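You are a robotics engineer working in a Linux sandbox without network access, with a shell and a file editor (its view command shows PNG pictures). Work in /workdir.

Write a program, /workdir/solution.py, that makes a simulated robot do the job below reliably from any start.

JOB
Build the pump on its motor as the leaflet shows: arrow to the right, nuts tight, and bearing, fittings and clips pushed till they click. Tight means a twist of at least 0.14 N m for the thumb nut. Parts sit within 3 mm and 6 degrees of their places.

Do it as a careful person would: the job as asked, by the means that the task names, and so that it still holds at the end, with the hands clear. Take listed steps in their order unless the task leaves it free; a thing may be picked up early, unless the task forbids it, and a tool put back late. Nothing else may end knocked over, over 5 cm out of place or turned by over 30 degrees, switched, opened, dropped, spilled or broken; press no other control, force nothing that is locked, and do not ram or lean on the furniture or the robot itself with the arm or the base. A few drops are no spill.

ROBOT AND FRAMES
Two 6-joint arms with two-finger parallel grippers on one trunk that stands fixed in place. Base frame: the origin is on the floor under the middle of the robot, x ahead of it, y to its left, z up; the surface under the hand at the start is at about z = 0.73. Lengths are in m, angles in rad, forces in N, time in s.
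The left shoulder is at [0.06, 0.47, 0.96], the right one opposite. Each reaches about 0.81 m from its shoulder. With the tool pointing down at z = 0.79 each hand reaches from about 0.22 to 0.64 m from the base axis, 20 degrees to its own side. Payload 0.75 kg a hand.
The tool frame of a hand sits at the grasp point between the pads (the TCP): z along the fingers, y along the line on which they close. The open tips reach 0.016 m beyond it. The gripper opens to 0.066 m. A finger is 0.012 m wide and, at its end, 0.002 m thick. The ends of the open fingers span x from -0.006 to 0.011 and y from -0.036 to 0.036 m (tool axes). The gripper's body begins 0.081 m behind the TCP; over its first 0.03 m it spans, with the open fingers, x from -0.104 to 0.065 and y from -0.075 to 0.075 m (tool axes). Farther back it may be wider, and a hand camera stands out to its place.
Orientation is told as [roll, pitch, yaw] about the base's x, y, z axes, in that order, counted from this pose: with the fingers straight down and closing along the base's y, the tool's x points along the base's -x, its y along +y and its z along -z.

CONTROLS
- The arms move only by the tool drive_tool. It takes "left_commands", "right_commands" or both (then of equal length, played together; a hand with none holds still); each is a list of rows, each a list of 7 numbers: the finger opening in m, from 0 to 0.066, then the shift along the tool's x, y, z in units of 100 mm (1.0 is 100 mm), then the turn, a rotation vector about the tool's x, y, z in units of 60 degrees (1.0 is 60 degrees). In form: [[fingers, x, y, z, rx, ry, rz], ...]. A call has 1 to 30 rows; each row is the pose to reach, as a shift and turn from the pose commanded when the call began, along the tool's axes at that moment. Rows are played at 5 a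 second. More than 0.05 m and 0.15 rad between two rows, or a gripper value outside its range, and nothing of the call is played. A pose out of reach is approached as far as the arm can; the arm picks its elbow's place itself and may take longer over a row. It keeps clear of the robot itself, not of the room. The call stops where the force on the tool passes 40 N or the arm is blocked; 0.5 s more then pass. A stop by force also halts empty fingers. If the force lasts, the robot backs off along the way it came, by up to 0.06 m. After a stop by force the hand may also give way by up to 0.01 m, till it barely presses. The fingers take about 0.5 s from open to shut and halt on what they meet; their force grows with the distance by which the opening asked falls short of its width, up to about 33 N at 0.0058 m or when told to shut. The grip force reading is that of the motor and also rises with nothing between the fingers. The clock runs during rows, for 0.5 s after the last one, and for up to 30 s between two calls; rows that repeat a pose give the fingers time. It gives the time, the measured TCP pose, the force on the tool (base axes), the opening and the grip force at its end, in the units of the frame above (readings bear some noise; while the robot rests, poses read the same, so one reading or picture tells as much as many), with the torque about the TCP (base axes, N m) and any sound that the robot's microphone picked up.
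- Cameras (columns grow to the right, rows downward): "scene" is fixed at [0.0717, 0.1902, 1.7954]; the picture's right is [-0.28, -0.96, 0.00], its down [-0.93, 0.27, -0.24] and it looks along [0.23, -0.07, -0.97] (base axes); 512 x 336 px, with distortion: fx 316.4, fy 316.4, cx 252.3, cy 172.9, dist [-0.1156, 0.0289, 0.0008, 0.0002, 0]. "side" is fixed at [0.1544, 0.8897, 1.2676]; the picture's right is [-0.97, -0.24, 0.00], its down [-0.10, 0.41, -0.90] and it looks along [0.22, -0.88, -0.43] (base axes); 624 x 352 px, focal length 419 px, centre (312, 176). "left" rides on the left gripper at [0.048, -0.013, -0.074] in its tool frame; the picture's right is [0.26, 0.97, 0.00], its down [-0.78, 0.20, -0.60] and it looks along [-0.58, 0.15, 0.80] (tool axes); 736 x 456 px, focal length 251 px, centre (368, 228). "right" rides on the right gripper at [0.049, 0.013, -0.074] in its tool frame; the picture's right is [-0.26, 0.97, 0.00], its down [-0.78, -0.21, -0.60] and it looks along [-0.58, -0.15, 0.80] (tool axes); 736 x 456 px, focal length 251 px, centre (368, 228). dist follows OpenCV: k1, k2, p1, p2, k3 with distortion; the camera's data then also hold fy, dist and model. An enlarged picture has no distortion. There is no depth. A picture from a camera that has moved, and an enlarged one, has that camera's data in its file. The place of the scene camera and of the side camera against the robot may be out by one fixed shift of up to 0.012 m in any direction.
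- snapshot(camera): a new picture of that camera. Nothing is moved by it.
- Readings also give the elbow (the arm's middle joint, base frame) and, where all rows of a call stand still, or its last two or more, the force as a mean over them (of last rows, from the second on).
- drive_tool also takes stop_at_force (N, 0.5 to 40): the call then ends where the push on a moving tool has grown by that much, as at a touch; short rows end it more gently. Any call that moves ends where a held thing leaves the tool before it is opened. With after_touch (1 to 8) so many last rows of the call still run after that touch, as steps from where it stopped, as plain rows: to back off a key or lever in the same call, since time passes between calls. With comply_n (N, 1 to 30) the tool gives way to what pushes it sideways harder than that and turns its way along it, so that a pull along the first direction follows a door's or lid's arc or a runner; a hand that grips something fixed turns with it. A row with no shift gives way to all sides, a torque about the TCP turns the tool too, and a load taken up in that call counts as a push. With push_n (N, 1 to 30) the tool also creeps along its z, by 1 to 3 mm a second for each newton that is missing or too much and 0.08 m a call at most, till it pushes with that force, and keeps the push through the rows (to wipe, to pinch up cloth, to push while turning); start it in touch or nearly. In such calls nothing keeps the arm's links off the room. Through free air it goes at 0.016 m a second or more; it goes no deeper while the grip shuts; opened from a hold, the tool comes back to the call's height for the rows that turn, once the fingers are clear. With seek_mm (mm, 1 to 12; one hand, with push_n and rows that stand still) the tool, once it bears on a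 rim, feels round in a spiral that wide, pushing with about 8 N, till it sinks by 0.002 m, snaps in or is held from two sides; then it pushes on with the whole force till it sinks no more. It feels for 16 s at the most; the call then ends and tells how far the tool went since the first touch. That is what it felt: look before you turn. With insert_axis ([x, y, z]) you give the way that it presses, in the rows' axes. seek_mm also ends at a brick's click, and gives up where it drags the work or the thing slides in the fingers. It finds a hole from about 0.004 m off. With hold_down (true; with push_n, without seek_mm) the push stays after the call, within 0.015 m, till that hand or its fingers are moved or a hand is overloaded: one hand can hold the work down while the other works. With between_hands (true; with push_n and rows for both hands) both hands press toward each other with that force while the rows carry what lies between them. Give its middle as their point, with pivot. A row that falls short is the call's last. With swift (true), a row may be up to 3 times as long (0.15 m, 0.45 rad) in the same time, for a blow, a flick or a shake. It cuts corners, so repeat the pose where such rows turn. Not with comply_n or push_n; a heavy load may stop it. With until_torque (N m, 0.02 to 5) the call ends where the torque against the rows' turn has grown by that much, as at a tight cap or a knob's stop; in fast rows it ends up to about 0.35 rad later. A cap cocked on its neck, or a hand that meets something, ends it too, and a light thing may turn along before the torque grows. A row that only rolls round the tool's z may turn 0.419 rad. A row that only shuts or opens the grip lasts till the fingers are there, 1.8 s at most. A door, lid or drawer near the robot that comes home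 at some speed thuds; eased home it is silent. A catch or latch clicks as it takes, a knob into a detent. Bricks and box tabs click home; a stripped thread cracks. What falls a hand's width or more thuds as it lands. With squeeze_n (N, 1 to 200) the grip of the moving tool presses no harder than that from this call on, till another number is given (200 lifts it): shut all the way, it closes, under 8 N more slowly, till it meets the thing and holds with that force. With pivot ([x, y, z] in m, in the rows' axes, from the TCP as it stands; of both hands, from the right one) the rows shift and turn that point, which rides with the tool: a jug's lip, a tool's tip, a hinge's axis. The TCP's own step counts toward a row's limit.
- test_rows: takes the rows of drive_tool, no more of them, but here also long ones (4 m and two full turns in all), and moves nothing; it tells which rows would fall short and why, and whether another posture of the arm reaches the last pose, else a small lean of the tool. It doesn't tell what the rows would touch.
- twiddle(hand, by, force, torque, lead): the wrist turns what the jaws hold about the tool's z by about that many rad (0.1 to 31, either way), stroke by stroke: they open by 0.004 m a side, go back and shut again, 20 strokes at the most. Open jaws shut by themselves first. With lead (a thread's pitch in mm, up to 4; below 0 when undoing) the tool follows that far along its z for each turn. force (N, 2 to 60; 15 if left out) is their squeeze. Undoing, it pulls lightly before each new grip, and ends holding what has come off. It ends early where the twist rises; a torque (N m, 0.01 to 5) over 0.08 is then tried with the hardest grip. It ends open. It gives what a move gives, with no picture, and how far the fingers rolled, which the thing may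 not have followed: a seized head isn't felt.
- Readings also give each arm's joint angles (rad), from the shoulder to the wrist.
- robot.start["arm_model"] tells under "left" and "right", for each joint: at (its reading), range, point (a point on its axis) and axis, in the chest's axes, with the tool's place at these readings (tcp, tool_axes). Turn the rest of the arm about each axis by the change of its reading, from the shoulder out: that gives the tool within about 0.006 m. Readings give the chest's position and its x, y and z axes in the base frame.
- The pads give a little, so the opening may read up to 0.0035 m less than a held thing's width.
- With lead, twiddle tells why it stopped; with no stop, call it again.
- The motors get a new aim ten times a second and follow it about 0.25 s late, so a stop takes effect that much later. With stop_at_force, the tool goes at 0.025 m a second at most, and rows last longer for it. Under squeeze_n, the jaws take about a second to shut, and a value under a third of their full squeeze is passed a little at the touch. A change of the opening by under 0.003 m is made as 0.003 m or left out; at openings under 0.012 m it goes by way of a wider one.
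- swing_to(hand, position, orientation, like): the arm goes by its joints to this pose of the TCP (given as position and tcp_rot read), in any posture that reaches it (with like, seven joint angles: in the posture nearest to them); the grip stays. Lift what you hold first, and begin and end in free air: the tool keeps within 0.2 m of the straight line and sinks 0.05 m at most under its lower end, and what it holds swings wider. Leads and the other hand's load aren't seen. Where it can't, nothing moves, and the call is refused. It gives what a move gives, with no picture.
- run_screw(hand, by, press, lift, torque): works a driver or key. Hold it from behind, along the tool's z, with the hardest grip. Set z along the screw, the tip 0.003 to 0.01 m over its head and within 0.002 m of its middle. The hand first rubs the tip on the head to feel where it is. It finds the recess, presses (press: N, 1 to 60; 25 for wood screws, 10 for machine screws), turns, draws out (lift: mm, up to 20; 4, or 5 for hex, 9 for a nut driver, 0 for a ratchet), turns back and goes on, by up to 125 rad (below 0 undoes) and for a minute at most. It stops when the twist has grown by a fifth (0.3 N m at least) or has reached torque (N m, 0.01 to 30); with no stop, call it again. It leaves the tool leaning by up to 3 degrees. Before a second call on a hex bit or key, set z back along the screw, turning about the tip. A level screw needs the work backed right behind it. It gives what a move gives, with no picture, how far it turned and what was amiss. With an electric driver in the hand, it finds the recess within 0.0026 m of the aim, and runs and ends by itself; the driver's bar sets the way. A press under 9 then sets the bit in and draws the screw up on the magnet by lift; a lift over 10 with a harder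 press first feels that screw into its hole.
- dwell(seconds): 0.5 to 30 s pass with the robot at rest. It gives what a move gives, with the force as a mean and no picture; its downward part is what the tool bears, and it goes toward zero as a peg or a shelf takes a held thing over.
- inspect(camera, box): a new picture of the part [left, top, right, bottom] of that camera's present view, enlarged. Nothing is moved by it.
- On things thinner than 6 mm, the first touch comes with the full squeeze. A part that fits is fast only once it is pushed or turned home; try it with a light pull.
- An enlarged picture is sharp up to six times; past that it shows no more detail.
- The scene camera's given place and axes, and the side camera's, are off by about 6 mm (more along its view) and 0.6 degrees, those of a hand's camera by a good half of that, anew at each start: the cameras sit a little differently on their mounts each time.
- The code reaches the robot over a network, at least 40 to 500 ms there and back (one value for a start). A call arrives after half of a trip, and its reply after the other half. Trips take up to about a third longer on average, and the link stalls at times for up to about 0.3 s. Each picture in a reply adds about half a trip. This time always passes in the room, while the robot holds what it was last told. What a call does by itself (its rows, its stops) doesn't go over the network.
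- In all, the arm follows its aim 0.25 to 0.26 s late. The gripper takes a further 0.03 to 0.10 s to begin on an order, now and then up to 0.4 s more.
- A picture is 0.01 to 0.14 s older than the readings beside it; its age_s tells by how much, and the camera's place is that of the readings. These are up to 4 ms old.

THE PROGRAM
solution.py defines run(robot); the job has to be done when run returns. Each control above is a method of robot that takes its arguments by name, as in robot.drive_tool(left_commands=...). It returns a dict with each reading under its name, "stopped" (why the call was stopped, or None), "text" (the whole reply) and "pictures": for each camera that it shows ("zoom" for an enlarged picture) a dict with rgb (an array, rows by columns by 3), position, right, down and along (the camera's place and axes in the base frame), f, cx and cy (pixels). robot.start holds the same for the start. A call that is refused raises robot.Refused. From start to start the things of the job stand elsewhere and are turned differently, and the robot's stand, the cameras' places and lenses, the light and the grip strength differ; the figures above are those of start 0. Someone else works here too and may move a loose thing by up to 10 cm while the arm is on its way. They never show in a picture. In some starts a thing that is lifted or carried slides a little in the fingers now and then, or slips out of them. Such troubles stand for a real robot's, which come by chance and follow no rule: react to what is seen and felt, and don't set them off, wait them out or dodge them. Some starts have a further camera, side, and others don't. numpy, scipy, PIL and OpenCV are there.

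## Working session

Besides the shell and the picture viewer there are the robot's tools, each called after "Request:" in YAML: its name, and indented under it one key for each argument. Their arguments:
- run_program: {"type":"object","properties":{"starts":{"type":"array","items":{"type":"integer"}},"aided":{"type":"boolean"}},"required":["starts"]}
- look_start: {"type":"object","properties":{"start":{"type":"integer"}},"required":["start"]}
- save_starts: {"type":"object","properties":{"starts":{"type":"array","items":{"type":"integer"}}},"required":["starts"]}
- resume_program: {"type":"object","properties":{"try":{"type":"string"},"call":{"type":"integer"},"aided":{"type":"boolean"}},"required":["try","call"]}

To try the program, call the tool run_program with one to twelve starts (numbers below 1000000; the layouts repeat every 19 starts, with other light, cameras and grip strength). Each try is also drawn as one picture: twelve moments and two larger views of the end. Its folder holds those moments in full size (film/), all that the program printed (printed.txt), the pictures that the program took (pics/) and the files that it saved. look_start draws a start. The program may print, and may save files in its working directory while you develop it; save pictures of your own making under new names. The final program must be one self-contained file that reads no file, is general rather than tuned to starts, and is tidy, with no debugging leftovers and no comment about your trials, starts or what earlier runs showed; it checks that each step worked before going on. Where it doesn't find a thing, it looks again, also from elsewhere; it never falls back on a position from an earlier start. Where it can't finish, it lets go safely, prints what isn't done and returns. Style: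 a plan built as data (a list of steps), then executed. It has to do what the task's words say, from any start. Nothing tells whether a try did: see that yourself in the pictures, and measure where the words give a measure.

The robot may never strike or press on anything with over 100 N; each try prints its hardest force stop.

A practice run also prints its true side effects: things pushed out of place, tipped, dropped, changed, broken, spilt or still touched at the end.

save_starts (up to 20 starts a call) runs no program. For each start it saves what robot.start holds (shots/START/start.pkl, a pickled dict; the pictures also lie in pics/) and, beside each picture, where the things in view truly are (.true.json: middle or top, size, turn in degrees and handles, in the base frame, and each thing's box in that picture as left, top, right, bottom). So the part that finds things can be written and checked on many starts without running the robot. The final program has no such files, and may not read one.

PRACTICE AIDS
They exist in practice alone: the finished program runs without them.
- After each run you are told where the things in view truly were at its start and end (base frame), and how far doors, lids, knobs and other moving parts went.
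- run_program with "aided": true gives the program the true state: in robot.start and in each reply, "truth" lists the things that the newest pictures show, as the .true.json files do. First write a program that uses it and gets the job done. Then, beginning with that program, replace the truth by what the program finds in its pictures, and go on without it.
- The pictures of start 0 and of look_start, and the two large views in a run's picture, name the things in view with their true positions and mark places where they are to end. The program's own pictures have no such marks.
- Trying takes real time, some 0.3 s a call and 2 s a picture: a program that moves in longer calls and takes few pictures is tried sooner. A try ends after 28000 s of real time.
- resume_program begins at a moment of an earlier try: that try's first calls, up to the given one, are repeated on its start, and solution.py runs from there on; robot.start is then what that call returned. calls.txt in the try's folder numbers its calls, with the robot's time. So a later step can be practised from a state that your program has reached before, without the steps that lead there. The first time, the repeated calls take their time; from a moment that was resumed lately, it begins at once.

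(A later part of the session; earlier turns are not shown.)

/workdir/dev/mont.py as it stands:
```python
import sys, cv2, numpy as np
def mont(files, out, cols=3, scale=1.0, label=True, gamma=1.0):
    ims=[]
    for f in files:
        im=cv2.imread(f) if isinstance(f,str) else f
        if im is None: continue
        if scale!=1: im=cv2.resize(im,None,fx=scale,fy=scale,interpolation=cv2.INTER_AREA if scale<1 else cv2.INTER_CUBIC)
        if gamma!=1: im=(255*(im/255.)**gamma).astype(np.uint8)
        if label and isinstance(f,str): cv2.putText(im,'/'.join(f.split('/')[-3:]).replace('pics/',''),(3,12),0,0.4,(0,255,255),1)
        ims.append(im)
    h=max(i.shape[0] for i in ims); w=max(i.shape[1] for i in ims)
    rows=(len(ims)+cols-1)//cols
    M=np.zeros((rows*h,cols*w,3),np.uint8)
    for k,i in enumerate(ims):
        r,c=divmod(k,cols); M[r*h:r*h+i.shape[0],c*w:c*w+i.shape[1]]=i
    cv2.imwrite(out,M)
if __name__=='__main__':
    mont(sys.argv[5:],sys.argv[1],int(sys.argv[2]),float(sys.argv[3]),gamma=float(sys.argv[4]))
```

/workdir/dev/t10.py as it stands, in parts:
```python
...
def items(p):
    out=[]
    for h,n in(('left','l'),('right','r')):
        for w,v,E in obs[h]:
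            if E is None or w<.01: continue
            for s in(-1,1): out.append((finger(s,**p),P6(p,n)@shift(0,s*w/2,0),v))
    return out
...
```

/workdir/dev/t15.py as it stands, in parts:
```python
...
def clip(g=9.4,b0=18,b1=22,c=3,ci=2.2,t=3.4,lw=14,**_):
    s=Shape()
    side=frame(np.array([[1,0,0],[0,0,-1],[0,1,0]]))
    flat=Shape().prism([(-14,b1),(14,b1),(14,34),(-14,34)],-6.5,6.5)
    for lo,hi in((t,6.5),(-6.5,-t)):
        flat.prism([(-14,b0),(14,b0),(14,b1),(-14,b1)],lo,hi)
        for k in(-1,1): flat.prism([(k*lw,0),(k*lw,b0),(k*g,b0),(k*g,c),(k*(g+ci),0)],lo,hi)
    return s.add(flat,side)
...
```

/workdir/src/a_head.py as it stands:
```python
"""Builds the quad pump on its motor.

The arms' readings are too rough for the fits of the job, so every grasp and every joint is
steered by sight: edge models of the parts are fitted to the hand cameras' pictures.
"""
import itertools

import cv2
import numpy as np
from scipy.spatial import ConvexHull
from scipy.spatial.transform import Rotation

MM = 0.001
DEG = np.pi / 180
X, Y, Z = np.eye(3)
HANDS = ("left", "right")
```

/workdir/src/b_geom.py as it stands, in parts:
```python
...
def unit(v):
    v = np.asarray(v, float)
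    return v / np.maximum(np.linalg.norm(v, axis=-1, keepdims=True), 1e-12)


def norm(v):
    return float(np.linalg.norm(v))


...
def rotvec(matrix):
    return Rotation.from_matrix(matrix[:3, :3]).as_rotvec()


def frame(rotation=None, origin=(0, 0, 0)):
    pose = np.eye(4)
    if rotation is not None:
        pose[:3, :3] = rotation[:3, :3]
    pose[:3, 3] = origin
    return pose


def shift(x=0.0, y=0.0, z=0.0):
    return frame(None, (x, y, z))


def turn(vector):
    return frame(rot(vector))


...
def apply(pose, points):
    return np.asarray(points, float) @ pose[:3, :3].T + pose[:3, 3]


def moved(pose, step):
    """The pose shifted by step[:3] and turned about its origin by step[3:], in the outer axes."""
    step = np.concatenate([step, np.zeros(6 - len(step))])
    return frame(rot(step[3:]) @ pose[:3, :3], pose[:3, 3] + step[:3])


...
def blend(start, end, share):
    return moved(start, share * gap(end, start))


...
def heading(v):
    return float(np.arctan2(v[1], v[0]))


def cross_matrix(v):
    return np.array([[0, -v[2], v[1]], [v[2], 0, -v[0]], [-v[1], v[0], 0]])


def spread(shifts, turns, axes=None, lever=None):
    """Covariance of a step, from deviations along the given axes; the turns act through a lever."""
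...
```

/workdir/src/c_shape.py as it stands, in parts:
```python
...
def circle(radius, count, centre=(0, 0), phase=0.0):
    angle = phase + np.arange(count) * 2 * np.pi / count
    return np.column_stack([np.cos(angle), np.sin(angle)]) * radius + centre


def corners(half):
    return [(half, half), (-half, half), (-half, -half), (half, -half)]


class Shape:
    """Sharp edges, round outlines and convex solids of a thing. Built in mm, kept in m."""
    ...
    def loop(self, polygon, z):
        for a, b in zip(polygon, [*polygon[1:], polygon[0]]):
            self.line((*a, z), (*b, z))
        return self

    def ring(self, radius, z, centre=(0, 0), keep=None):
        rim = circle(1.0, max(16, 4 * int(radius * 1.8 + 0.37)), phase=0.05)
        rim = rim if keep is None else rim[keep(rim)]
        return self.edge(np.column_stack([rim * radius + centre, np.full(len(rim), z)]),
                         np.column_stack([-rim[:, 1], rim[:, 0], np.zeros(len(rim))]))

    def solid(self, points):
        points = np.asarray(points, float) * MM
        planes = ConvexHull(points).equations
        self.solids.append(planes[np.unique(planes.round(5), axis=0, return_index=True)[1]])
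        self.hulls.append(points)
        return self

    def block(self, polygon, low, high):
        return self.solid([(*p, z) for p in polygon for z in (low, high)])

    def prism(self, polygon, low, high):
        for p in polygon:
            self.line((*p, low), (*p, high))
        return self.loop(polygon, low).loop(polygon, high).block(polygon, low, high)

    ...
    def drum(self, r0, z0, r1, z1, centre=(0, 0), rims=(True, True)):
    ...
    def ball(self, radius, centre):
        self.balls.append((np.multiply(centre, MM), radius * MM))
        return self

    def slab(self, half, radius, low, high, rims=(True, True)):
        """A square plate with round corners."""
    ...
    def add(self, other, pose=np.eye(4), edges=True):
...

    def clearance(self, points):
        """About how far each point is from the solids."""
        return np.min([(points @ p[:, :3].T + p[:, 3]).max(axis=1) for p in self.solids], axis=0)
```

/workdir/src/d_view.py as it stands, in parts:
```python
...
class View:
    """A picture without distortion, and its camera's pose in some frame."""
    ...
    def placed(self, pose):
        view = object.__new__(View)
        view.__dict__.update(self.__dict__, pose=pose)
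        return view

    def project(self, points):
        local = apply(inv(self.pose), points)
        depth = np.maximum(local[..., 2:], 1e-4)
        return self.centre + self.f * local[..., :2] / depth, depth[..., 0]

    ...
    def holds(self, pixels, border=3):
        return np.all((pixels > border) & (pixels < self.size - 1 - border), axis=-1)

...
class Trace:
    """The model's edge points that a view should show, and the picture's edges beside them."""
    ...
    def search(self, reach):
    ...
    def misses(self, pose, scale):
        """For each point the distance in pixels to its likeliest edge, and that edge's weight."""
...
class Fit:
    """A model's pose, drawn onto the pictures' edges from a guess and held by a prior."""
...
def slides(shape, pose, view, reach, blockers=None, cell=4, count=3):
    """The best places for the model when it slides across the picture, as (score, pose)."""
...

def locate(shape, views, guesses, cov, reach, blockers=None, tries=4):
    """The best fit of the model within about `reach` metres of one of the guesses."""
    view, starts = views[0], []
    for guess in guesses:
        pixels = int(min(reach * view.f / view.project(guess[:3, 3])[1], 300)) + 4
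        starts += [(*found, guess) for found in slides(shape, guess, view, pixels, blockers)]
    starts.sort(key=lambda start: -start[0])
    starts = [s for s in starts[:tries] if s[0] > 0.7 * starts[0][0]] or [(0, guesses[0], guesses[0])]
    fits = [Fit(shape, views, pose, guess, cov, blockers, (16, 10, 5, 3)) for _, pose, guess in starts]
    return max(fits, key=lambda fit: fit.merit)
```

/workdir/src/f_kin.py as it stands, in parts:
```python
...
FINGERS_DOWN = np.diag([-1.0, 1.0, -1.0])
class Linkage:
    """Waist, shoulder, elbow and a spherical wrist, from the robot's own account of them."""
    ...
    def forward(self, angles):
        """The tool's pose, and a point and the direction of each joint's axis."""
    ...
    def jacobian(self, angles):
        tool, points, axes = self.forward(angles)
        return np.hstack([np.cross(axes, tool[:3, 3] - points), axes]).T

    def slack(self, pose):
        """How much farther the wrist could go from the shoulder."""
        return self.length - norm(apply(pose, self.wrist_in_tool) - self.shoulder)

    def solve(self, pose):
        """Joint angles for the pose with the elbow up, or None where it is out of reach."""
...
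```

View /workdir/dev/m.png

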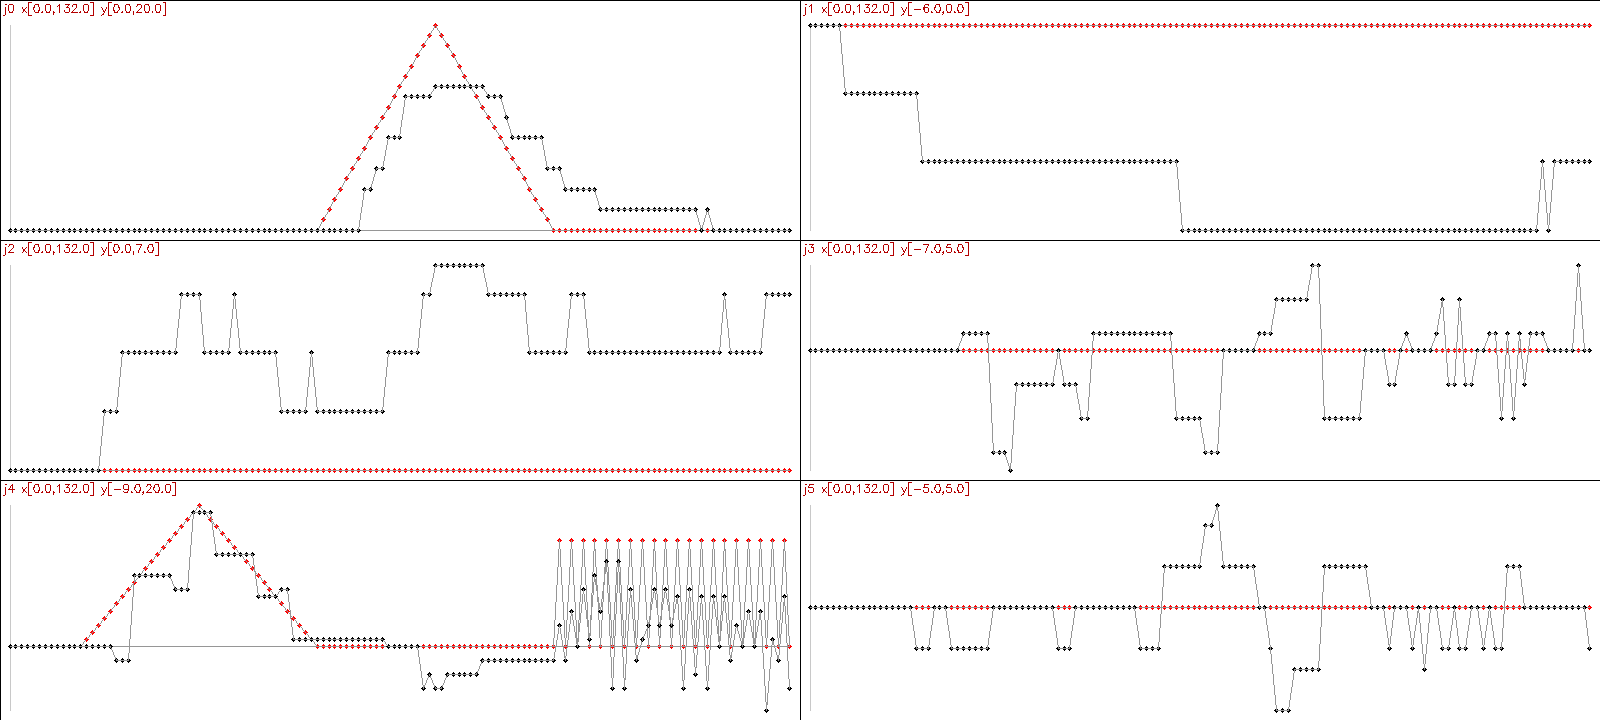

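```bash
cd /workdir; cat > src/e_models.py <<'E'
# ---------------------------------------------------------------- the gripper, the motor and the parts

TIP = np.array([2.4, 0.0, 16.0]) * MM
WIDEST = 0.066
STUDS = corners(22)
BORES = circle(16, 4)


def box(x0, x1, y0, y1):
    return [(x0, y0), (x1, y0), (x1, y1), (x0, y1)]


def finger(side):
    """One shut finger in the tool's frame: a wedge with a window, on its carriage."""
    def spot(x, z, outer=False):
        return x, side * (min(2.1 + 0.43 * (16 - z), 25) if outer else 0.14 + 0.1 * (16 - z)), z
    tip, root = [(-2.7, 16), (7.4, 16)], [(-18.1, -28), (15.8, -28)]
    shape = Shape().line(spot(*tip[0]), spot(*tip[1])).line(spot(*tip[1], True), spot(*root[1], True))
    for a, b in [*zip(tip, root), ((1.1, -1.9), (-8.0, -28)), ((1.1, -1.9), (6.3, -28))]:
        shape.line(spot(*a), spot(*b))
    heel = [(-18.1, -28), (16, -29), (26, -36), (30, -45), (27, -53), (-24, -46), (-22, -55)]
    for outline in (tip + root, heel, box(-19, 20, -76, -50)):
        shape.solid([spot(*corner, outer) for corner in outline for outer in (False, True)])
    return shape


FINGERS = {side: finger(side) for side in (-1, 1)}
PALM = (Shape().block(box(-21, 22, -75, 75), -106, -74).block(box(-33, 33, -36, 36), -160, -100)
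        .block(box(-106, -30, -28, 28), -140, -92).block(box(22, 67, -27, 27), -92, -64))


def fingers(opening):
    return Shape().add(FINGERS[-1], shift(y=-opening / 2)).add(FINGERS[1], shift(y=opening / 2))


def motor_shape():
    shape = Shape().prism(box(-55, 55, -62, 62), 0, 8).drum(38, 8, 38, 32)
    shape.drum(29.5, 32, 29.5, 85, rims=(True, False)).slab(29, 5, 85, 90)
    shape.drum(4, 90, 4, 100.2, rims=(False, True)).ring(3.2, 101)
    for stud in STUDS:
        shape.drum(2.3, 90, 2.3, 164.9, stud, rims=(False, False)).ball(2.3, (*stud, 164.9))
    for screw in box(-45, 45, -52, 52):
        shape.ring(4.5, 9, screw)
    return shape


def plate_shape(low, high, rings=()):
    shape = Shape().slab(29, 5.1, low, high)
    for radius, centres in [(3.1, STUDS), *rings]:
        for centre in centres:
            shape.ring(radius, high, centre)
    return shape


def bearing_shape():
    shape = Shape().drum(14.5, 0, 14.5, 14)
    for radius in (13.55, 10.45, 9.16, 4.29):
        shape.ring(radius, 14)
    return shape


def cartridge_shape():
    shape = Shape().drum(5.4, 0, 6, 0.6, rims=(True, False)).drum(6, 0.6, 6, 16.4)
    return shape.drum(6, 16.4, 5.4, 17, rims=(False, False)).drum(4.6, 17, 4.6, 17.7)


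def cover_shape():
    arrow = [(19.2, 0), (3.7, 9.3), (3.7, 3.2), (-17.5, 3.2), (-17.5, -3.2), (3.7, -3.2), (3.7, -9.3)]
    shape = plate_shape(0, 30).loop(arrow, 30)
    port = Shape().drum(9, 29, 9, 37, rims=(True, False)).drum(11.5, 37, 11.5, 40).ring(6.6, 40)
    for side in (-1, 1):
        shape.add(port, frame(rot(side * 90 * DEG * Y), (0, 0, 15 * MM)))
    return shape


def nut_shape():
    return Shape().drum(7, 0, 7, 5).drum(10, 5, 10, 14).ring(2.84, 14)


def fitting_shape():
    shape = Shape().drum(4.7, 0, 6.2, 1.5).drum(6.2, 1.5, 6.2, 10, rims=(False, True))
    shape.ring(6.3, 3.9).ring(6.3, 5.8).drum(11.1, 10, 11.1, 13).drum(9, 13, 9, 18)
    shape.prism(circle(13.86, 6, phase=30 * DEG), 18, 30).drum(6.1, 30, 6.1, 37)
    return shape.drum(6.9, 37, 6, 44).drum(6.9, 44, 6, 51).drum(6.4, 51, 4.9, 54)


def clip_shape():
    flat = Shape().prism(box(-14, 14, 21.6, 34), -6.5, 6.5)
    for low, high in ((3.6, 6.5), (-6.5, -3.6)):
        flat.prism(box(-14, 14, 18, 21.6), low, high)
        for s in (-1, 1):
            flat.prism([(14 * s, 0), (14 * s, 18), (9.6 * s, 18), (9.6 * s, 2.8), (11.6 * s, 0)], low, high)
    return Shape().add(flat, turn(90 * DEG * X))


MOTOR = motor_shape()
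E
cat > src/g_arm.py <<'E'
# ---------------------------------------------------------------- moving an arm

FRICTION_BAND = np.array([4.0, 10.0, 5.5, 2.0, 3.0, 5.0]) * 1e-3
REST_SCATTER = np.array([1.5, 2.0, 2.0, 3.0, 3.0, 3.0]) * 1e-3
STIFFNESS = np.array([70.0, 255.0, 200.0, 10.0, 55.0, 10.0])
ROW_SHIFT, ROW_TURN = 0.045, 0.135


class Friction:
    """Learns by how much each joint rests short of its aim: a sag, and a band against its motion."""

    def __init__(self):
        self.state = np.column_stack([np.zeros(6), FRICTION_BAND])
        self.cov = np.array([np.diag([0.01, 0.25 * band]) ** 2 for band in FRICTION_BAND])

    def offset(self, way):
        return self.state[:, 0] + way * self.state[:, 1]

    def forget(self, sag):
        self.cov[:, 0, 0] += sag ** 2

    def learn(self, miss, travel, way):
        self.forget(0.0006 + 0.012 * norm(travel))
        self.cov[:, 1, 1] += (0.02 * FRICTION_BAND) ** 2
        for j in range(6):
            sliding = abs(way[j]) == 1 and travel[j] * way[j] > 0.002
            pushed = np.sign(travel[j]) if abs(travel[j]) > 0.002 else 0.0
            row = np.array([1.0, pushed or way[j]])
            noise = REST_SCATTER[j] ** 2 * (1 if sliding else 3)
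            gain = self.cov[j] @ row / (row @ self.cov[j] @ row + noise)
            self.state[j] += gain * (miss[j] - row @ self.state[j])
            self.cov[j] -= np.outer(gain, row @ self.cov[j])
        self.state[:, 1] = np.clip(self.state[:, 1], 0.4 * FRICTION_BAND, 1.6 * FRICTION_BAND)


class Arm:
    """One arm, driven by its joints. `errors` holds what sight has shown to be wrong in its readings."""

    def __init__(self, robot, side, errors):
        self.robot, self.side, self.errors = robot, side, errors
        self.linkage = Linkage(robot.start["arm_model"][side], robot.start["chest position"])
        self.friction = Friction()
        self.read(robot.start)
        self.aim, self.jaws = self.joints.copy(), WIDEST
        self.picture = View(robot.start["pictures"][side])
        self.camera = inv(self.linkage.forward(self.joints)[0]) @ self.picture.pose
        self.held = None

    def read(self, reply):
        def get(name):
            return reply[f"{self.side}_{name}"]
        self.joints, self.opening = np.array(get("joint angles"))[JOINTS], get("opening")
        self.force = np.array(reply.get(f"{self.side}_mean force") or get("wrist_force"))
        self.torque, self.reply = np.array(get("torque")), reply

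    def posture(self):
        return self.joints + self.errors.joints(self.side)

    def tool_at(self, posture):
        return self.linkage.forward(posture)[0] @ self.errors.mount(self.side)

    def tool(self):
        return self.tool_at(self.posture())

    def posture_for(self, tool):
        return self.linkage.solve(tool @ inv(self.errors.mount(self.side)))

    def send(self, aims, jaws=None, **options):
        """Plays the joint aims, one a row; tells why the robot stopped, if it did."""
        jaws = np.broadcast_to(self.jaws if jaws is None else jaws, len(aims))
        before = self.joints
        for first in range(0, len(aims), 30):
            origin = inv(self.linkage.forward(self.aim)[0])
            steps = [origin @ self.linkage.forward(aim)[0] for aim in aims[first:first + 30]]
            rows = [[float(v) for v in (width, *step[:3, 3] * 10, *rotvec(step) / (60 * DEG))]
                    for width, step in zip(jaws[first:], steps)]
            self.read(self.robot.drive_tool(**{f"{self.side}_commands": rows}, **options))
            self.aim, self.jaws = aims[first + len(rows) - 1], rows[-1][0]
            if self.reply["stopped"]:
                self.aim = self.joints + self.friction.offset(0)
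                self.friction.forget(0.02)
                break
        self.errors.loosen(self.side, self.joints - before)
        return self.reply["stopped"]

    def spaced(self, aims):
        """The aims, with rows put between those that lie too far apart."""
        rows = [self.aim]
        for aim in aims:
            start, count = rows[-1], 0
            while True:
                count += 1
                part = [start + (aim - start) * k / count for k in range(count + 1)]
                poses = [self.linkage.forward(q)[0] for q in part]
                steps = [gap(b, a) for a, b in zip(poses, poses[1:])]
                if all(norm(s[:3]) < ROW_SHIFT and norm(s[3:]) < ROW_TURN for s in steps):
                    break
            rows += part[1:]
        return rows[1:]

    def follow(self, postures, free=True, settle=3, **options):
        """Goes through the postures, each joint led by its friction, and comes to rest at the last."""
        before, shown = self.joints, self.errors.joints(self.side)
        goals = np.array(postures) - shown
        aims, way = [], np.zeros(6)
        for step, goal in zip(np.diff([before, *goals], axis=0), goals):
            way = np.clip(np.where(way * step < 0, 0, way) + step / 0.001, -1, 1)
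            aims.append(goal + self.friction.offset(way))
        aims = self.spaced(aims + aims[-1:] * settle + [goals[-1] + self.friction.offset(0)])
        stopped = self.send(aims, **options)
        if free and not stopped:
            self.friction.learn(goals[-1] + self.friction.offset(way) - self.joints, self.joints - before, way)
        return stopped

    def line(self, start, end, pace):
        """Postures on the straight way between two tool poses, `pace` metres apart."""
        step = gap(end, start)
        count = int(np.ceil(max(norm(step[:3]), 0.2 * norm(step[3:]), 1e-9) / pace))
        postures = [self.posture_for(blend(start, end, (k + 1) / count)) for k in range(count)]
        if any(posture is None for posture in postures):
            raise Setback("out of reach")
        return postures

    def glide(self, tool, pace=0.008, **options):
        return self.follow(self.line(self.tool(), tool, pace), **options)

    def grip(self, width, **options):
        return self.send([self.aim] * 3, np.clip(width, 0, WIDEST), **options)

    def look(self, points=None, margin=0.01, most=5.0):
        """A picture of the hand's camera, enlarged round the points; its pose is in the tool's frame."""
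        if points is None:
            return View(self.robot.snapshot(camera=self.side)["pictures"][self.side], self.camera)
        pixels, depth = self.picture.placed(self.tool() @ self.camera).project(points)
        size = self.picture.size
        pad = (margin * self.picture.f / depth)[:, None]
        low, high = np.clip((pixels - pad).min(axis=0), 0, size), np.clip((pixels + pad).max(axis=0), 0, size)
        half = size / 2 * np.clip(((high - low) / size).max(), 1 / most, 1)
        middle = np.clip((low + high) / 2, half, size - half)
        window = [int(round(v)) for v in (*(middle - half), *(middle + half))]
        return View(self.robot.inspect(camera=self.side, box=window)["pictures"]["zoom"], self.camera)
E
cat >> src/a_head.py <<'E'
TABLE = 0.73


class Setback(Exception):
    """Something didn't go as meant; the step may be tried again."""
E
cat > dev/t19.py <<'E'
from env import *
# where things lie, relative to the motor, over all layouts
M=pickle.load(open('motors.pkl','rb')); 
import collections
by=collections.defaultdict(list)
for s in range(19):
    T=json.load(open(f'/workdir/shots/{s}/pics/000_scene.true.json')); T=T if isinstance(T,list) else T['things']
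    for t in T: by[t['name']].append([*t['centre'],t['tilt']])
for k,v in by.items():
    v=np.array(v); print(k,len(v),v.min(0),v.max(0),collections.Counter(v[:,3].tolist()),collections.Counter(v[:,2].tolist()))
print([np.round(m[:2,3],3).tolist() for m in (M.values() if isinstance(M,dict) else M)])
E
cd dev; python3 t19.py
```

```text
bearing housing 19 [ 0.221 -0.243  0.741  0.   ] [0.632 0.38  0.741 0.   ] Counter({0.0: 19}) Counter({0.741: 19})
pump diaphragm 19 [ 0.228 -0.39   0.735  0.   ] [0.654 0.481 0.735 0.   ] Counter({0.0: 19}) Counter({0.735: 19})
valve plate 19 [ 0.243 -0.037  0.736  0.   ] [0.667 0.612 0.736 0.   ] Counter({0.0: 19}) Counter({0.736: 19})
valve cartridge 75 [ 0.213 -0.189  0.736  0.   ] [ 0.662  0.425  0.749 90.   ] Counter({0.0: 71, 90.0: 4}) Counter({0.739: 68, 0.736: 4, 0.749: 2, 0.748: 1})
pump cover 19 [ 0.249 -0.562  0.745  0.   ] [0.573 0.277 0.745 0.   ] Counter({0.0: 19}) Counter({0.745: 19})
drive bearing 19 [ 0.194 -0.082  0.737  0.   ] [0.452 0.484 0.737 0.   ] Counter({0.0: 19}) Counter({0.737: 19})
thumb nut 76 [ 0.23  -0.385  0.737  0.   ] [0.613 0.124 0.737 0.   ] Counter({0.0: 76}) Counter({0.737: 76})
port fitting 38 [ 0.256 -0.412  0.742 90.   ] [ 0.519  0.62   0.742 90.   ] Counter({90.0: 38}) Counter({0.742: 38})
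port clip 20 [ 0.344 -0.417  0.737  0.   ] [ 0.569  0.027  0.747 90.   ] Counter({90.0: 19, 0.0: 1}) Counter({0.737: 19, 0.747: 1})
[[0.464, -0.005], [0.409, -0.095], [0.446, 0.145], [0.412, 0.009], [0.502, 0.008], [0.453, -0.058], [0.456, -0.058], [0.419, -0.103], [0.421, 0.091], [0.412, 0.095], [0.409, -0.107], [0.404, -0.105], [0.45, 0.153], [0.461, -0.044], [0.417, 0.201], [0.499, -0.195], [0.412, -0.084], [0.465, -0.055], [0.416, -0.093]]
```

```bash
cd /workdir; python3 - <<'E'
s=open('src/c_shape.py').read()
s=s.replace('''    def clearance(self, points):
        """About how far each point is from the solids."""
        return np.min([(points @ p[:, :3].T + p[:, 3]).max(axis=1) for p in self.solids], axis=0)''','''    def clearance(self, points):
        """About how far the nearest of the points is from the solids."""
        return min(float((p[:, :3] @ points.T + p[:, 3:]).max(axis=0).min(initial=1)) for p in self.solids)

    def cloud(self, spacing):
        """Points spread over the solids' faces, corners first."""
        points = list(self.hulls)
        for hull in self.hulls:
            for triangle in hull[ConvexHull(hull).simplices]:
                count = int(np.ptp(triangle, axis=0).max() / spacing * 1.5) + 1
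                a, b = np.triu_indices(count + 1)
                points.append(np.column_stack([a, b - a, count - b]) @ triangle / count)
        points = np.vstack(points)
        return points[np.unique(np.floor(points / spacing) @ (1, 2 ** 12, 2 ** 24), return_index=True)[1]]''')
open('src/c_shape.py','w').write(s)
s=open('src/f_kin.py').read()
a=s.index("    def slack(")
s=s[:a]+'''    def slack(self, poses):
        """How much farther the wrist could go from the shoulder."""
        wrist = poses[..., :3, :3] @ self.wrist_in_tool + poses[..., :3, 3]
        return self.length - np.linalg.norm(wrist - self.shoulder, axis=-1)

    def solve(self, poses):
        """Joint angles for each pose, with the elbow up; not a number where it is out of reach."""
        def about(axis, a, b):
            return np.arctan2(np.cross(a, b) @ axis, (a * b).sum(axis=-1) - (a @ axis) * (b @ axis))

        def spin(axis, angle):
            cross, angle = cross_matrix(axis), np.asarray(angle)[..., None, None]
            return np.eye(3) + np.sin(angle) * cross + (1 - np.cos(angle)) * (cross @ cross)
        reach = poses[..., :3, :3] @ self.wrist_in_tool + poses[..., :3, 3] - self.shoulder
        cosine = ((reach ** 2).sum(axis=-1) - self.upper @ self.upper - self.fore @ self.fore) / (
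            2 * norm(self.upper) * norm(self.fore))
        waist_axis, pitch_axis, elbow_axis, roll_axis, bend_axis, spin_axis = self.axes
        elbow = np.arccos(np.where(np.abs(cosine) < 1, cosine, np.nan)) - about(elbow_axis, self.upper, self.fore)
        waist = about(waist_axis, self.upper + self.fore, reach)
        pitch = about(pitch_axis, self.upper + spin(elbow_axis, elbow) @ self.fore,
                      (spin(waist_axis, -waist) @ reach[..., None])[..., 0])
        arm = spin(waist_axis, waist) @ spin(pitch_axis, pitch) @ spin(elbow_axis, elbow)
        basis = np.column_stack([roll_axis, bend_axis, np.cross(roll_axis, bend_axis)])
        rest = basis.T @ np.swapaxes(arm, -1, -2) @ poses[..., :3, :3] @ self.tool[:3, :3].T @ basis
        wrist = (np.arctan2(rest[..., 1, 0], -rest[..., 2, 0]), np.arccos(np.clip(rest[..., 0, 0], -1, 1)),
                 np.arctan2(rest[..., 0, 1], rest[..., 0, 2]) * np.sign(spin_axis @ roll_axis))
        return self.zero + np.stack([waist, pitch, elbow, *wrist], axis=-1)
'''
open('src/f_kin.py','w').write(s)
s=open('src/g_arm.py').read()
s=s.replace('''        postures = [self.posture_for(blend(start, end, (k + 1) / count)) for k in range(count)]
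        if any(posture is None for posture in postures):''','''        postures = self.posture_for(np.array([blend(start, end, (k + 1) / count) for k in range(count)]))
        if np.isnan(postures).any():''')
s=s.replace('''class Arm:''','''class Errors:
    """A Kalman filter over what the readings miss: each arm's joint offsets, play and tool mount, and
    the motor's pose."""

    PLAY = np.array([2.5, 1.5, 1.5, 2.0, 2.0, 2.0]) * 1e-3
    MOTOR = slice(36, 42)

    def __init__(self):
        arm = [0.015, 0.007, 0.007, 0.06, 0.06, 0.06, *self.PLAY, *[0.001] * 3, *[0.005] * 3]
        self.cov = np.diag(arm + arm + [0.1, 0.1, 0.002, 0.002, 0.002, 0.04]) ** 2
        self.state, self.motor_guess = np.zeros(42), shift(0.45, 0, TABLE)

    def block(self, side, k):
        first = 18 * HANDS.index(side) + 6 * k
        return slice(first, first + 6)

    def joints(self, side):
        return self.state[self.block(side, 0)] + self.state[self.block(side, 1)]

    def mount(self, side):
        return moved(np.eye(4), self.state[self.block(side, 2)])

    def motor(self):
        return moved(self.motor_guess, self.state[self.MOTOR])

    def loosen(self, side, travel):
        """After a move the play seen before it says less."""
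        play, kept = self.block(side, 1), 0.9 * np.exp(-np.abs(travel) / 0.06)
        self.state[play] *= kept
        self.cov[play] *= kept[:, None]
        self.cov[:, play] *= kept
        self.cov[play, play] += np.diag((1 - kept ** 2) * self.PLAY ** 2)

    def slope(self, arm, point, on_motor):
        """How each error would seem to move a thing at that point, as the arm's camera sees it."""
        tool, slope, lever = arm.tool(), np.zeros((6, 42)), np.eye(6)
        lever[:3, 3:] = -cross_matrix(point - tool[:3, 3])
        slope[:, self.block(arm.side, 0)] = slope[:, self.block(arm.side, 1)] = arm.linkage.jacobian(arm.posture())
        slope[:, self.block(arm.side, 2)] = np.kron(np.eye(2), tool[:3, :3])
        slope = -lever @ slope
        if on_motor:
            slope[:, self.MOTOR] = np.eye(6)
            slope[:3, 39:] = -cross_matrix(point - self.motor()[:3, 3])
        return slope

    def update(self, slope, prior_cov, step, cov):
        """Takes in a fit that moved by `step` from its prior and left the covariance `cov`."""
        gain = self.cov @ slope.T @ np.linalg.inv(prior_cov)
        change = gain @ step
        self.state += change
        self.cov += np.diag((0.04 * change) ** 2) - gain @ (prior_cov - cov) @ gain.T


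class Arm:''')
open('src/g_arm.py','w').write(s)
E
cat > dev/hook.py <<'E'
import os,pickle,time,sys,json
sys.path.insert(0,'/workdir/dev')
np.set_printoptions(precision=2,suppress=True,linewidth=200)
KK=np.array([1000]*3+[57.3]*3)
_out=open('out.txt','w'); _t0=time.time(); _calls=[0]
def log(*a):
    print(f'[{_calls[0]} {time.time()-_t0:.0f}s]',*a,file=_out); _out.flush()
def draw(view,items,gamma=0.7,blockers=None):
    im=(255*(view.rgb[:,:,::-1]/255.)**gamma).astype(np.uint8).copy()
    for shape,pose in items:
        t=Trace(shape,pose,view,blockers).search(3)
        if not len(t.points): continue
        m,w=t.misses(pose,1.5)
        for p,ww in zip(t.pixels,w): cv2.circle(im,(int(p[0]*16),int(p[1]*16)),18,(0,255,0) if ww>0.3 else (255,0,255),-1,cv2.LINE_AA,4)
    return im
_n=[0]
def drawfit(fit,name):
    os.makedirs('fits',exist_ok=True); t=fit.traces[0]; im=(255*(t.view.rgb[:,:,::-1]/255.)**.7).astype(np.uint8).copy()
    if len(t.points):
        w=t.misses(fit.pose,1.5)[1]
        for p,ww in zip(t.view.project(apply(fit.pose,t.points))[0],w): cv2.circle(im,(int(p[0]*16),int(p[1]*16)),18,(0,255,0) if ww>0.3 else (255,0,255),-1,cv2.LINE_AA,4)
    _n[0]+=1; f=f'fits/{_n[0]:04d}_{name}.jpg'; cv2.putText(im,f'{_n[0]} {name} s={fit.support:.2f} z={fit.surprise:.1f}',(4,448),0,.6,(0,255,255),2); cv2.imwrite(f,im,[1,88]); return _n[0]
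class Proxy:
    def __init__(s,r): s._r=r; s.start=r.start; s.Refused=r.Refused; s.last=r.start
    def __getattr__(s,n):
        f=getattr(s._r,n)
        def g(**k):
            _calls[0]+=1; r=f(**k)
            if 'truth' in r: s.truth=r['truth']
            extra=[x for x in r if 'sound' in x or 'hear' in x]
            if r.get('stopped') or extra: log('   ROBOT',n,r.get('stopped'),[(x,r[x]) for x in extra])
            s.last=r; return r
        return g
def pack(v): return (cv2.imencode('.jpg',v.rgb,[1,97,cv2.IMWRITE_JPEG_SAMPLING_FACTOR,cv2.IMWRITE_JPEG_SAMPLING_FACTOR_444])[1],v.f,v.centre,v.pose)
E
cat > src/h_sight.py <<'E'
# ---------------------------------------------------------------- seeing

PARKED = {"left": (0.17, 0.29, 1.06), "right": (0.17, -0.29, 1.06)}
GOOD_FIT = 0.38


def leaning(yaw, lean):
    """The tool's axes when its camera's side, lowered by `lean`, faces away from the direction `yaw`."""
    return rot(yaw * Z) @ rot(-lean * Y) @ FINGERS_DOWN


def tilts(angle):
    return [np.zeros(3), *(s * angle * axis for axis in (X, Y, Z) for s in (-1, 1))]


class Eyes:
    """Fits the models to the hand cameras' pictures and keeps the arms' errors up to date."""

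    def __init__(self, errors):
        self.errors, self.pump = errors, MOTOR

    def blockers(self, arm, with_held=True):
        shape = fingers(arm.opening)
        if arm.held and with_held:
            shape.add(arm.held.kind.shape, arm.held.pose)
        return Shape().add(shape, arm.tool(), edges=False)

    def find_fingers(self, arm):
        """Sets the camera's place against the fingers from a picture of them."""
        for width in (0.044, 0.036, 0.052):
            arm.grip(width)
            arm.grip(width)
            view = arm.look(apply(arm.tool(), [TIP - 0.012 * Z + s * width / 2 * Y for s in (-1, 1)]), 0.012)
            cov = spread((0.003, 0.003, 0.006), 0.4 * DEG, view.pose, -view.pose[:3, 3])
            guesses = [moved(np.eye(4), depth * view.pose[:3, 2]) for depth in (0, -0.005, 0.005, -0.01, 0.01)]
            fit = locate(fingers(arm.opening), [view], guesses, cov, 0.008, tries=6, prior=np.eye(4))
            note("fingers", fit)
            if fit.support > 0.45:
                arm.camera = inv(fit.pose) @ arm.camera
                return
        raise Setback(f"the {arm.side} camera doesn't show its fingers")

    def sight(self, arm, view, shape, prior, own_cov=None, guesses=None, reach=None, blockers=None):
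        """The fit of a model near its prior pose. Without a covariance of its own it stands on the motor."""
        tool = arm.tool()
        view = view.placed(tool @ view.pose)
        slope = self.errors.slope(arm, prior[:3, 3], own_cov is None)
        cov = slope @ self.errors.cov @ slope.T + spread(0.0003, 0.1 * DEG) + (0 if own_cov is None else own_cov)
        blockers = blockers or self.blockers(arm)
        reach = reach or 3 * np.sqrt(np.trace(cov[:3, :3]) / 3) + 0.001
        fit = locate(shape, [view], guesses or [prior], cov, reach, blockers, prior=prior)
        fit.good = fit.support > GOOD_FIT and fit.surprise < 6
        if fit.good:
            self.errors.update(slope, cov, gap(fit.pose, prior), fit.cov)
            fit.seen = arm.tool() @ inv(tool) @ fit.pose
        note("sight", fit)
        return fit

    def see_pump(self, arm, view=None, rough=False):
        motor = self.errors.motor()
        view = view or arm.look(apply(motor, np.vstack(self.pump.hulls)), 0.04 if rough else 0.008)
        guesses = [moved(motor, (0, 0, 0, *tilt)) for tilt in tilts(4 * DEG)] if rough else None
        return self.sight(arm, view, self.pump, motor, guesses=guesses, reach=0.05 if rough else None)

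    def spot_motor(self, arm):
        """Searches a wide picture for the motor; tells where it seems to stand, or None."""
        view = arm.look()
        view = view.placed(arm.tool() @ view.pose)
        guesses = [shift(x, y, TABLE) for x in (0.35, 0.43, 0.51, 0.59) for y in np.arange(-0.32, 0.33, 0.08)]
        guesses = [g for g in guesses if view.holds(view.project(g[:3, 3] + 0.05 * Z)[0], 30)]
        cov = spread((0.06, 0.06, 0.02), 4 * DEG)
        fit = locate(MOTOR, [view], guesses, cov, 0.05, self.blockers(arm), tries=8, cell=2, reaches=(8, 5, 3))
        note("spot", fit)
        return fit.pose if fit.support > GOOD_FIT else None
E
python3 - <<'E'
s=open('/workdir/src/d_view.py').read()
a=s.index("def locate(")
s=s[:a]+'''def locate(shape, views, guesses, cov, reach, blockers=None, tries=4, prior=None, cell=4, reaches=(16, 10, 5, 3)):
    """The best fit of the model within about `reach` metres of one of the guesses."""
    view, starts = views[0], []
    for guess in guesses:
        pixels = int(min(reach * view.f / view.project(guess[:3, 3])[1], 300)) + 4
        starts += [(*found, guess) for found in slides(shape, guess, view, pixels, blockers, cell)]
    starts.sort(key=lambda start: -start[0])
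    starts = [s for s in starts[:tries] if s[0] > 0.7 * starts[0][0]] or [(0, guesses[0], guesses[0])]
    fits = [Fit(shape, views, pose, guess if prior is None else prior, cov, blockers, reaches)
            for _, pose, guess in starts]
    return max(fits, key=lambda fit: fit.merit)
'''
open('/workdir/src/d_view.py','w').write(s)
E
cat > dev/x_survey.py <<'E'
def note(name,fit): log(name,drawfit(fit,name),f's={fit.support:.2f} z={fit.surprise:.1f} n={fit.count}',fit.pose[:3,3]*1000)
def aimed(arm,point,yaw,lean,distance):
    R=leaning(yaw,lean); ray=R@arm.camera[:3,:3]@unit([0,-.42,1]); return frame(R,point-ray*distance-R@arm.camera[:3,3])
def run(robot):
    robot=Proxy(robot); E=Errors(); arms={h:Arm(robot,h,E) for h in HANDS}; eyes=Eyes(E); views=[]
    def go(arm,P):
        q=arm.posture_for(P); assert not np.isnan(q).any(),P; arm.follow([q])
    def park(arm): go(arm,frame(leaning(heading(np.array(PARKED[arm.side])-arm.linkage.shoulder),0),PARKED[arm.side]))
    for arm in arms.values(): park(arm); eyes.find_fingers(arm); arm.grip(WIDEST)
    for k,arm in enumerate(arms.values()):
        s=1 if arm.side=='left' else -1
        go(arm,frame(leaning(0,0),(.37,.05*s,1.06)))
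        if k==0:
            P=eyes.spot_motor(arm); E.motor_guess=shift(*P[:2,3],TABLE)
        c=E.motor()[:3,3]+.08*Z; a=heading(c-arm.linkage.shoulder)
        for i,(yaw,lean,d) in enumerate([(0,.45,.3),(.6,.4,.24),(-.6,.4,.24),(0,.75,.23),(1.2,.2,.24),(0,.45,.22)]):
            P=aimed(arm,c,a+yaw*s,lean,d)
            while arm.linkage.slack(P)<.02: P=moved(P,unit(arm.linkage.shoulder-P[:3,3])*(1,1,0)*.01)
            go(arm,P); f=eyes.see_pump(arm,rough=i<2); log('   ',P[:3,3],gap(f.pose,E.motor())*KK,E.state[E.block(arm.side,0)]*57.3,E.state[36:]*KK)
        for x,y,lean in[(x,y*s,l) for y in(.12,.42) for x,l in((.27,0),(.33,.45))]:
            go(arm,frame(leaning(.26*s,lean),(x,y,1.04)))
            for box in([0,0,368,228],[368,0,736,228],None):
                r=robot.inspect(camera=arm.side,box=box) if box else robot.snapshot(camera=arm.side)
                v=View(list(r['pictures'].values())[0],arm.tool()@arm.camera); views.append((pack(v),arm.tool()))
        park(arm)
    pickle.dump((views,E.motor(),E.state),open('views.pkl','wb'))
E
cat > dev/build.sh <<'E'
#!/bin/bash
# usage: build.sh [extra dev files]  -> /workdir/solution.py
cd /workdir; { for f in src/*.py; do cat $f; echo; echo; done; for f in "$@"; do cat dev/$f; echo; done; } > solution.py; python3 -m py_compile solution.py && wc -l solution.py
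E
chmod +x dev/build.sh; dev/build.sh hook.py x_survey.py
```

```text
955 solution.py
```

Request:
run_program:
  starts: [0,14]

```text
start 0: the program ran to its end; ended at 120 s after 71 calls; force stops 0; side effects: none; picture: runs/013_start0/film.png
truly, at the start (base frame, m): bearing housing middle [0.259, 0.318, 0.741], turned -129.0 degrees; pump diaphragm middle [0.614, 0.382, 0.735], turned 68.0 degrees; valve plate middle [0.376, 0.145, 0.736], turned -18.0 degrees; valve cartridge middle [0.248, 0.166, 0.739], turned -177.0 degrees; valve cartridge middle [0.295, 0.192, 0.739], turned 119.0 degrees; valve cartridge middle [0.541, 0.153, 0.739], turned 93.0 degrees; valve cartridge middle [0.386, -0.007, 0.736], turned -105.0 degrees; pump cover middle [0.27, -0.081, 0.745], turned -123.0 degrees; drive bearing middle [0.349, -0.015, 0.737], turned 174.0 degrees; thumb nut middle [0.363, -0.102, 0.737], turned 104.0 degrees; thumb nut middle [0.344, -0.186, 0.737], turned 27.0 degrees; thumb nut middle [0.477, -0.168, 0.737], turned -171.0 degrees; thumb nut middle [0.41, -0.11, 0.737], turned 145.0 degrees; port fitting middle [0.505, 0.257, 0.742], turned 76.0 degrees; port clip middle [0.561, -0.21, 0.737], turned 168.0 degrees; port fitting middle [0.311, -0.244, 0.742], turned 54.0 degrees
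truly, at the end (base frame, m): bearing housing middle [0.259, 0.318, 0.741], turned -129.0 degrees; pump diaphragm middle [0.614, 0.382, 0.735], turned 68.0 degrees; valve plate middle [0.376, 0.145, 0.736], turned -18.0 degrees; valve cartridge middle [0.248, 0.166, 0.739], turned -177.0 degrees; valve cartridge middle [0.295, 0.192, 0.739], turned 119.0 degrees; valve cartridge middle [0.541, 0.153, 0.739], turned 93.0 degrees; valve cartridge middle [0.386, -0.007, 0.736], turned -105.0 degrees; pump cover middle [0.27, -0.081, 0.745], turned -123.0 degrees; drive bearing middle [0.349, -0.015, 0.737], turned 174.0 degrees; thumb nut middle [0.363, -0.102, 0.737], turned 104.0 degrees; thumb nut middle [0.344, -0.186, 0.737], turned 27.0 degrees; thumb nut middle [0.477, -0.168, 0.737], turned -171.0 degrees; thumb nut middle [0.41, -0.11, 0.737], turned 145.0 degrees; port fitting middle [0.505, 0.257, 0.742], turned 76.0 degrees; port clip middle [0.561, -0.21, 0.737], turned 168.0 degrees; port fitting middle [0.311, -0.244, 0.742], turned 54.0 degrees

start 14: the program ran to its end; ended at 97 s after 71 calls; force stops 0; side effects: none; picture: runs/013_start14/film.png
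truly, at the start (base frame, m): bearing housing middle [0.304, 0.292, 0.741], turned 95.0 degrees; pump diaphragm middle [0.48, 0.481, 0.735], turned 15.0 degrees; valve plate middle [0.243, 0.58, 0.736], turned 82.0 degrees; valve cartridge middle [0.369, 0.295, 0.739], turned -27.0 degrees; valve cartridge middle [0.225, 0.369, 0.739], turned 4.0 degrees; valve cartridge middle [0.32, 0.218, 0.739], turned 101.0 degrees; valve cartridge middle [0.327, 0.141, 0.739], turned -161.0 degrees; pump cover middle [0.557, 0.021, 0.745], turned -175.0 degrees; drive bearing middle [0.232, 0.484, 0.737], turned -19.0 degrees; thumb nut middle [0.273, 0.124, 0.737], turned -36.0 degrees; thumb nut middle [0.245, -0.003, 0.737], turned 169.0 degrees; thumb nut middle [0.391, 0.104, 0.737], turned 130.0 degrees; thumb nut middle [0.442, 0.09, 0.737], turned 34.0 degrees; port fitting middle [0.353, 0.62, 0.742], turned 88.0 degrees; port clip middle [0.445, 0.027, 0.737], turned 93.0 degrees; port fitting middle [0.395, -0.123, 0.742], turned 92.0 degrees
truly, at the end (base frame, m): bearing housing middle [0.304, 0.292, 0.741], turned 95.0 degrees; pump diaphragm middle [0.48, 0.481, 0.735], turned 15.0 degrees; valve plate middle [0.243, 0.58, 0.736], turned 82.0 degrees; valve cartridge middle [0.369, 0.295, 0.739], turned -27.0 degrees; valve cartridge middle [0.32, 0.218, 0.739], turned 101.0 degrees; valve cartridge middle [0.327, 0.141, 0.739], turned -161.0 degrees; pump cover middle [0.557, 0.021, 0.745], turned -175.0 degrees; drive bearing middle [0.232, 0.484, 0.737], turned -19.0 degrees; thumb nut middle [0.273, 0.124, 0.737], turned -36.0 degrees; thumb nut middle [0.245, -0.003, 0.737], turned 169.0 degrees; thumb nut middle [0.391, 0.104, 0.737], turned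 130.0 degrees; thumb nut middle [0.442, 0.09, 0.737], turned 34.0 degrees; port fitting middle [0.353, 0.62, 0.742], turned 88.0 degrees; port clip middle [0.445, 0.027, 0.737], turned 93.0 degrees; port fitting middle [0.395, -0.123, 0.742], turned 92.0 degrees; port clip middle [0.347, 0.047, 0.737], turned -95.0 degrees
```

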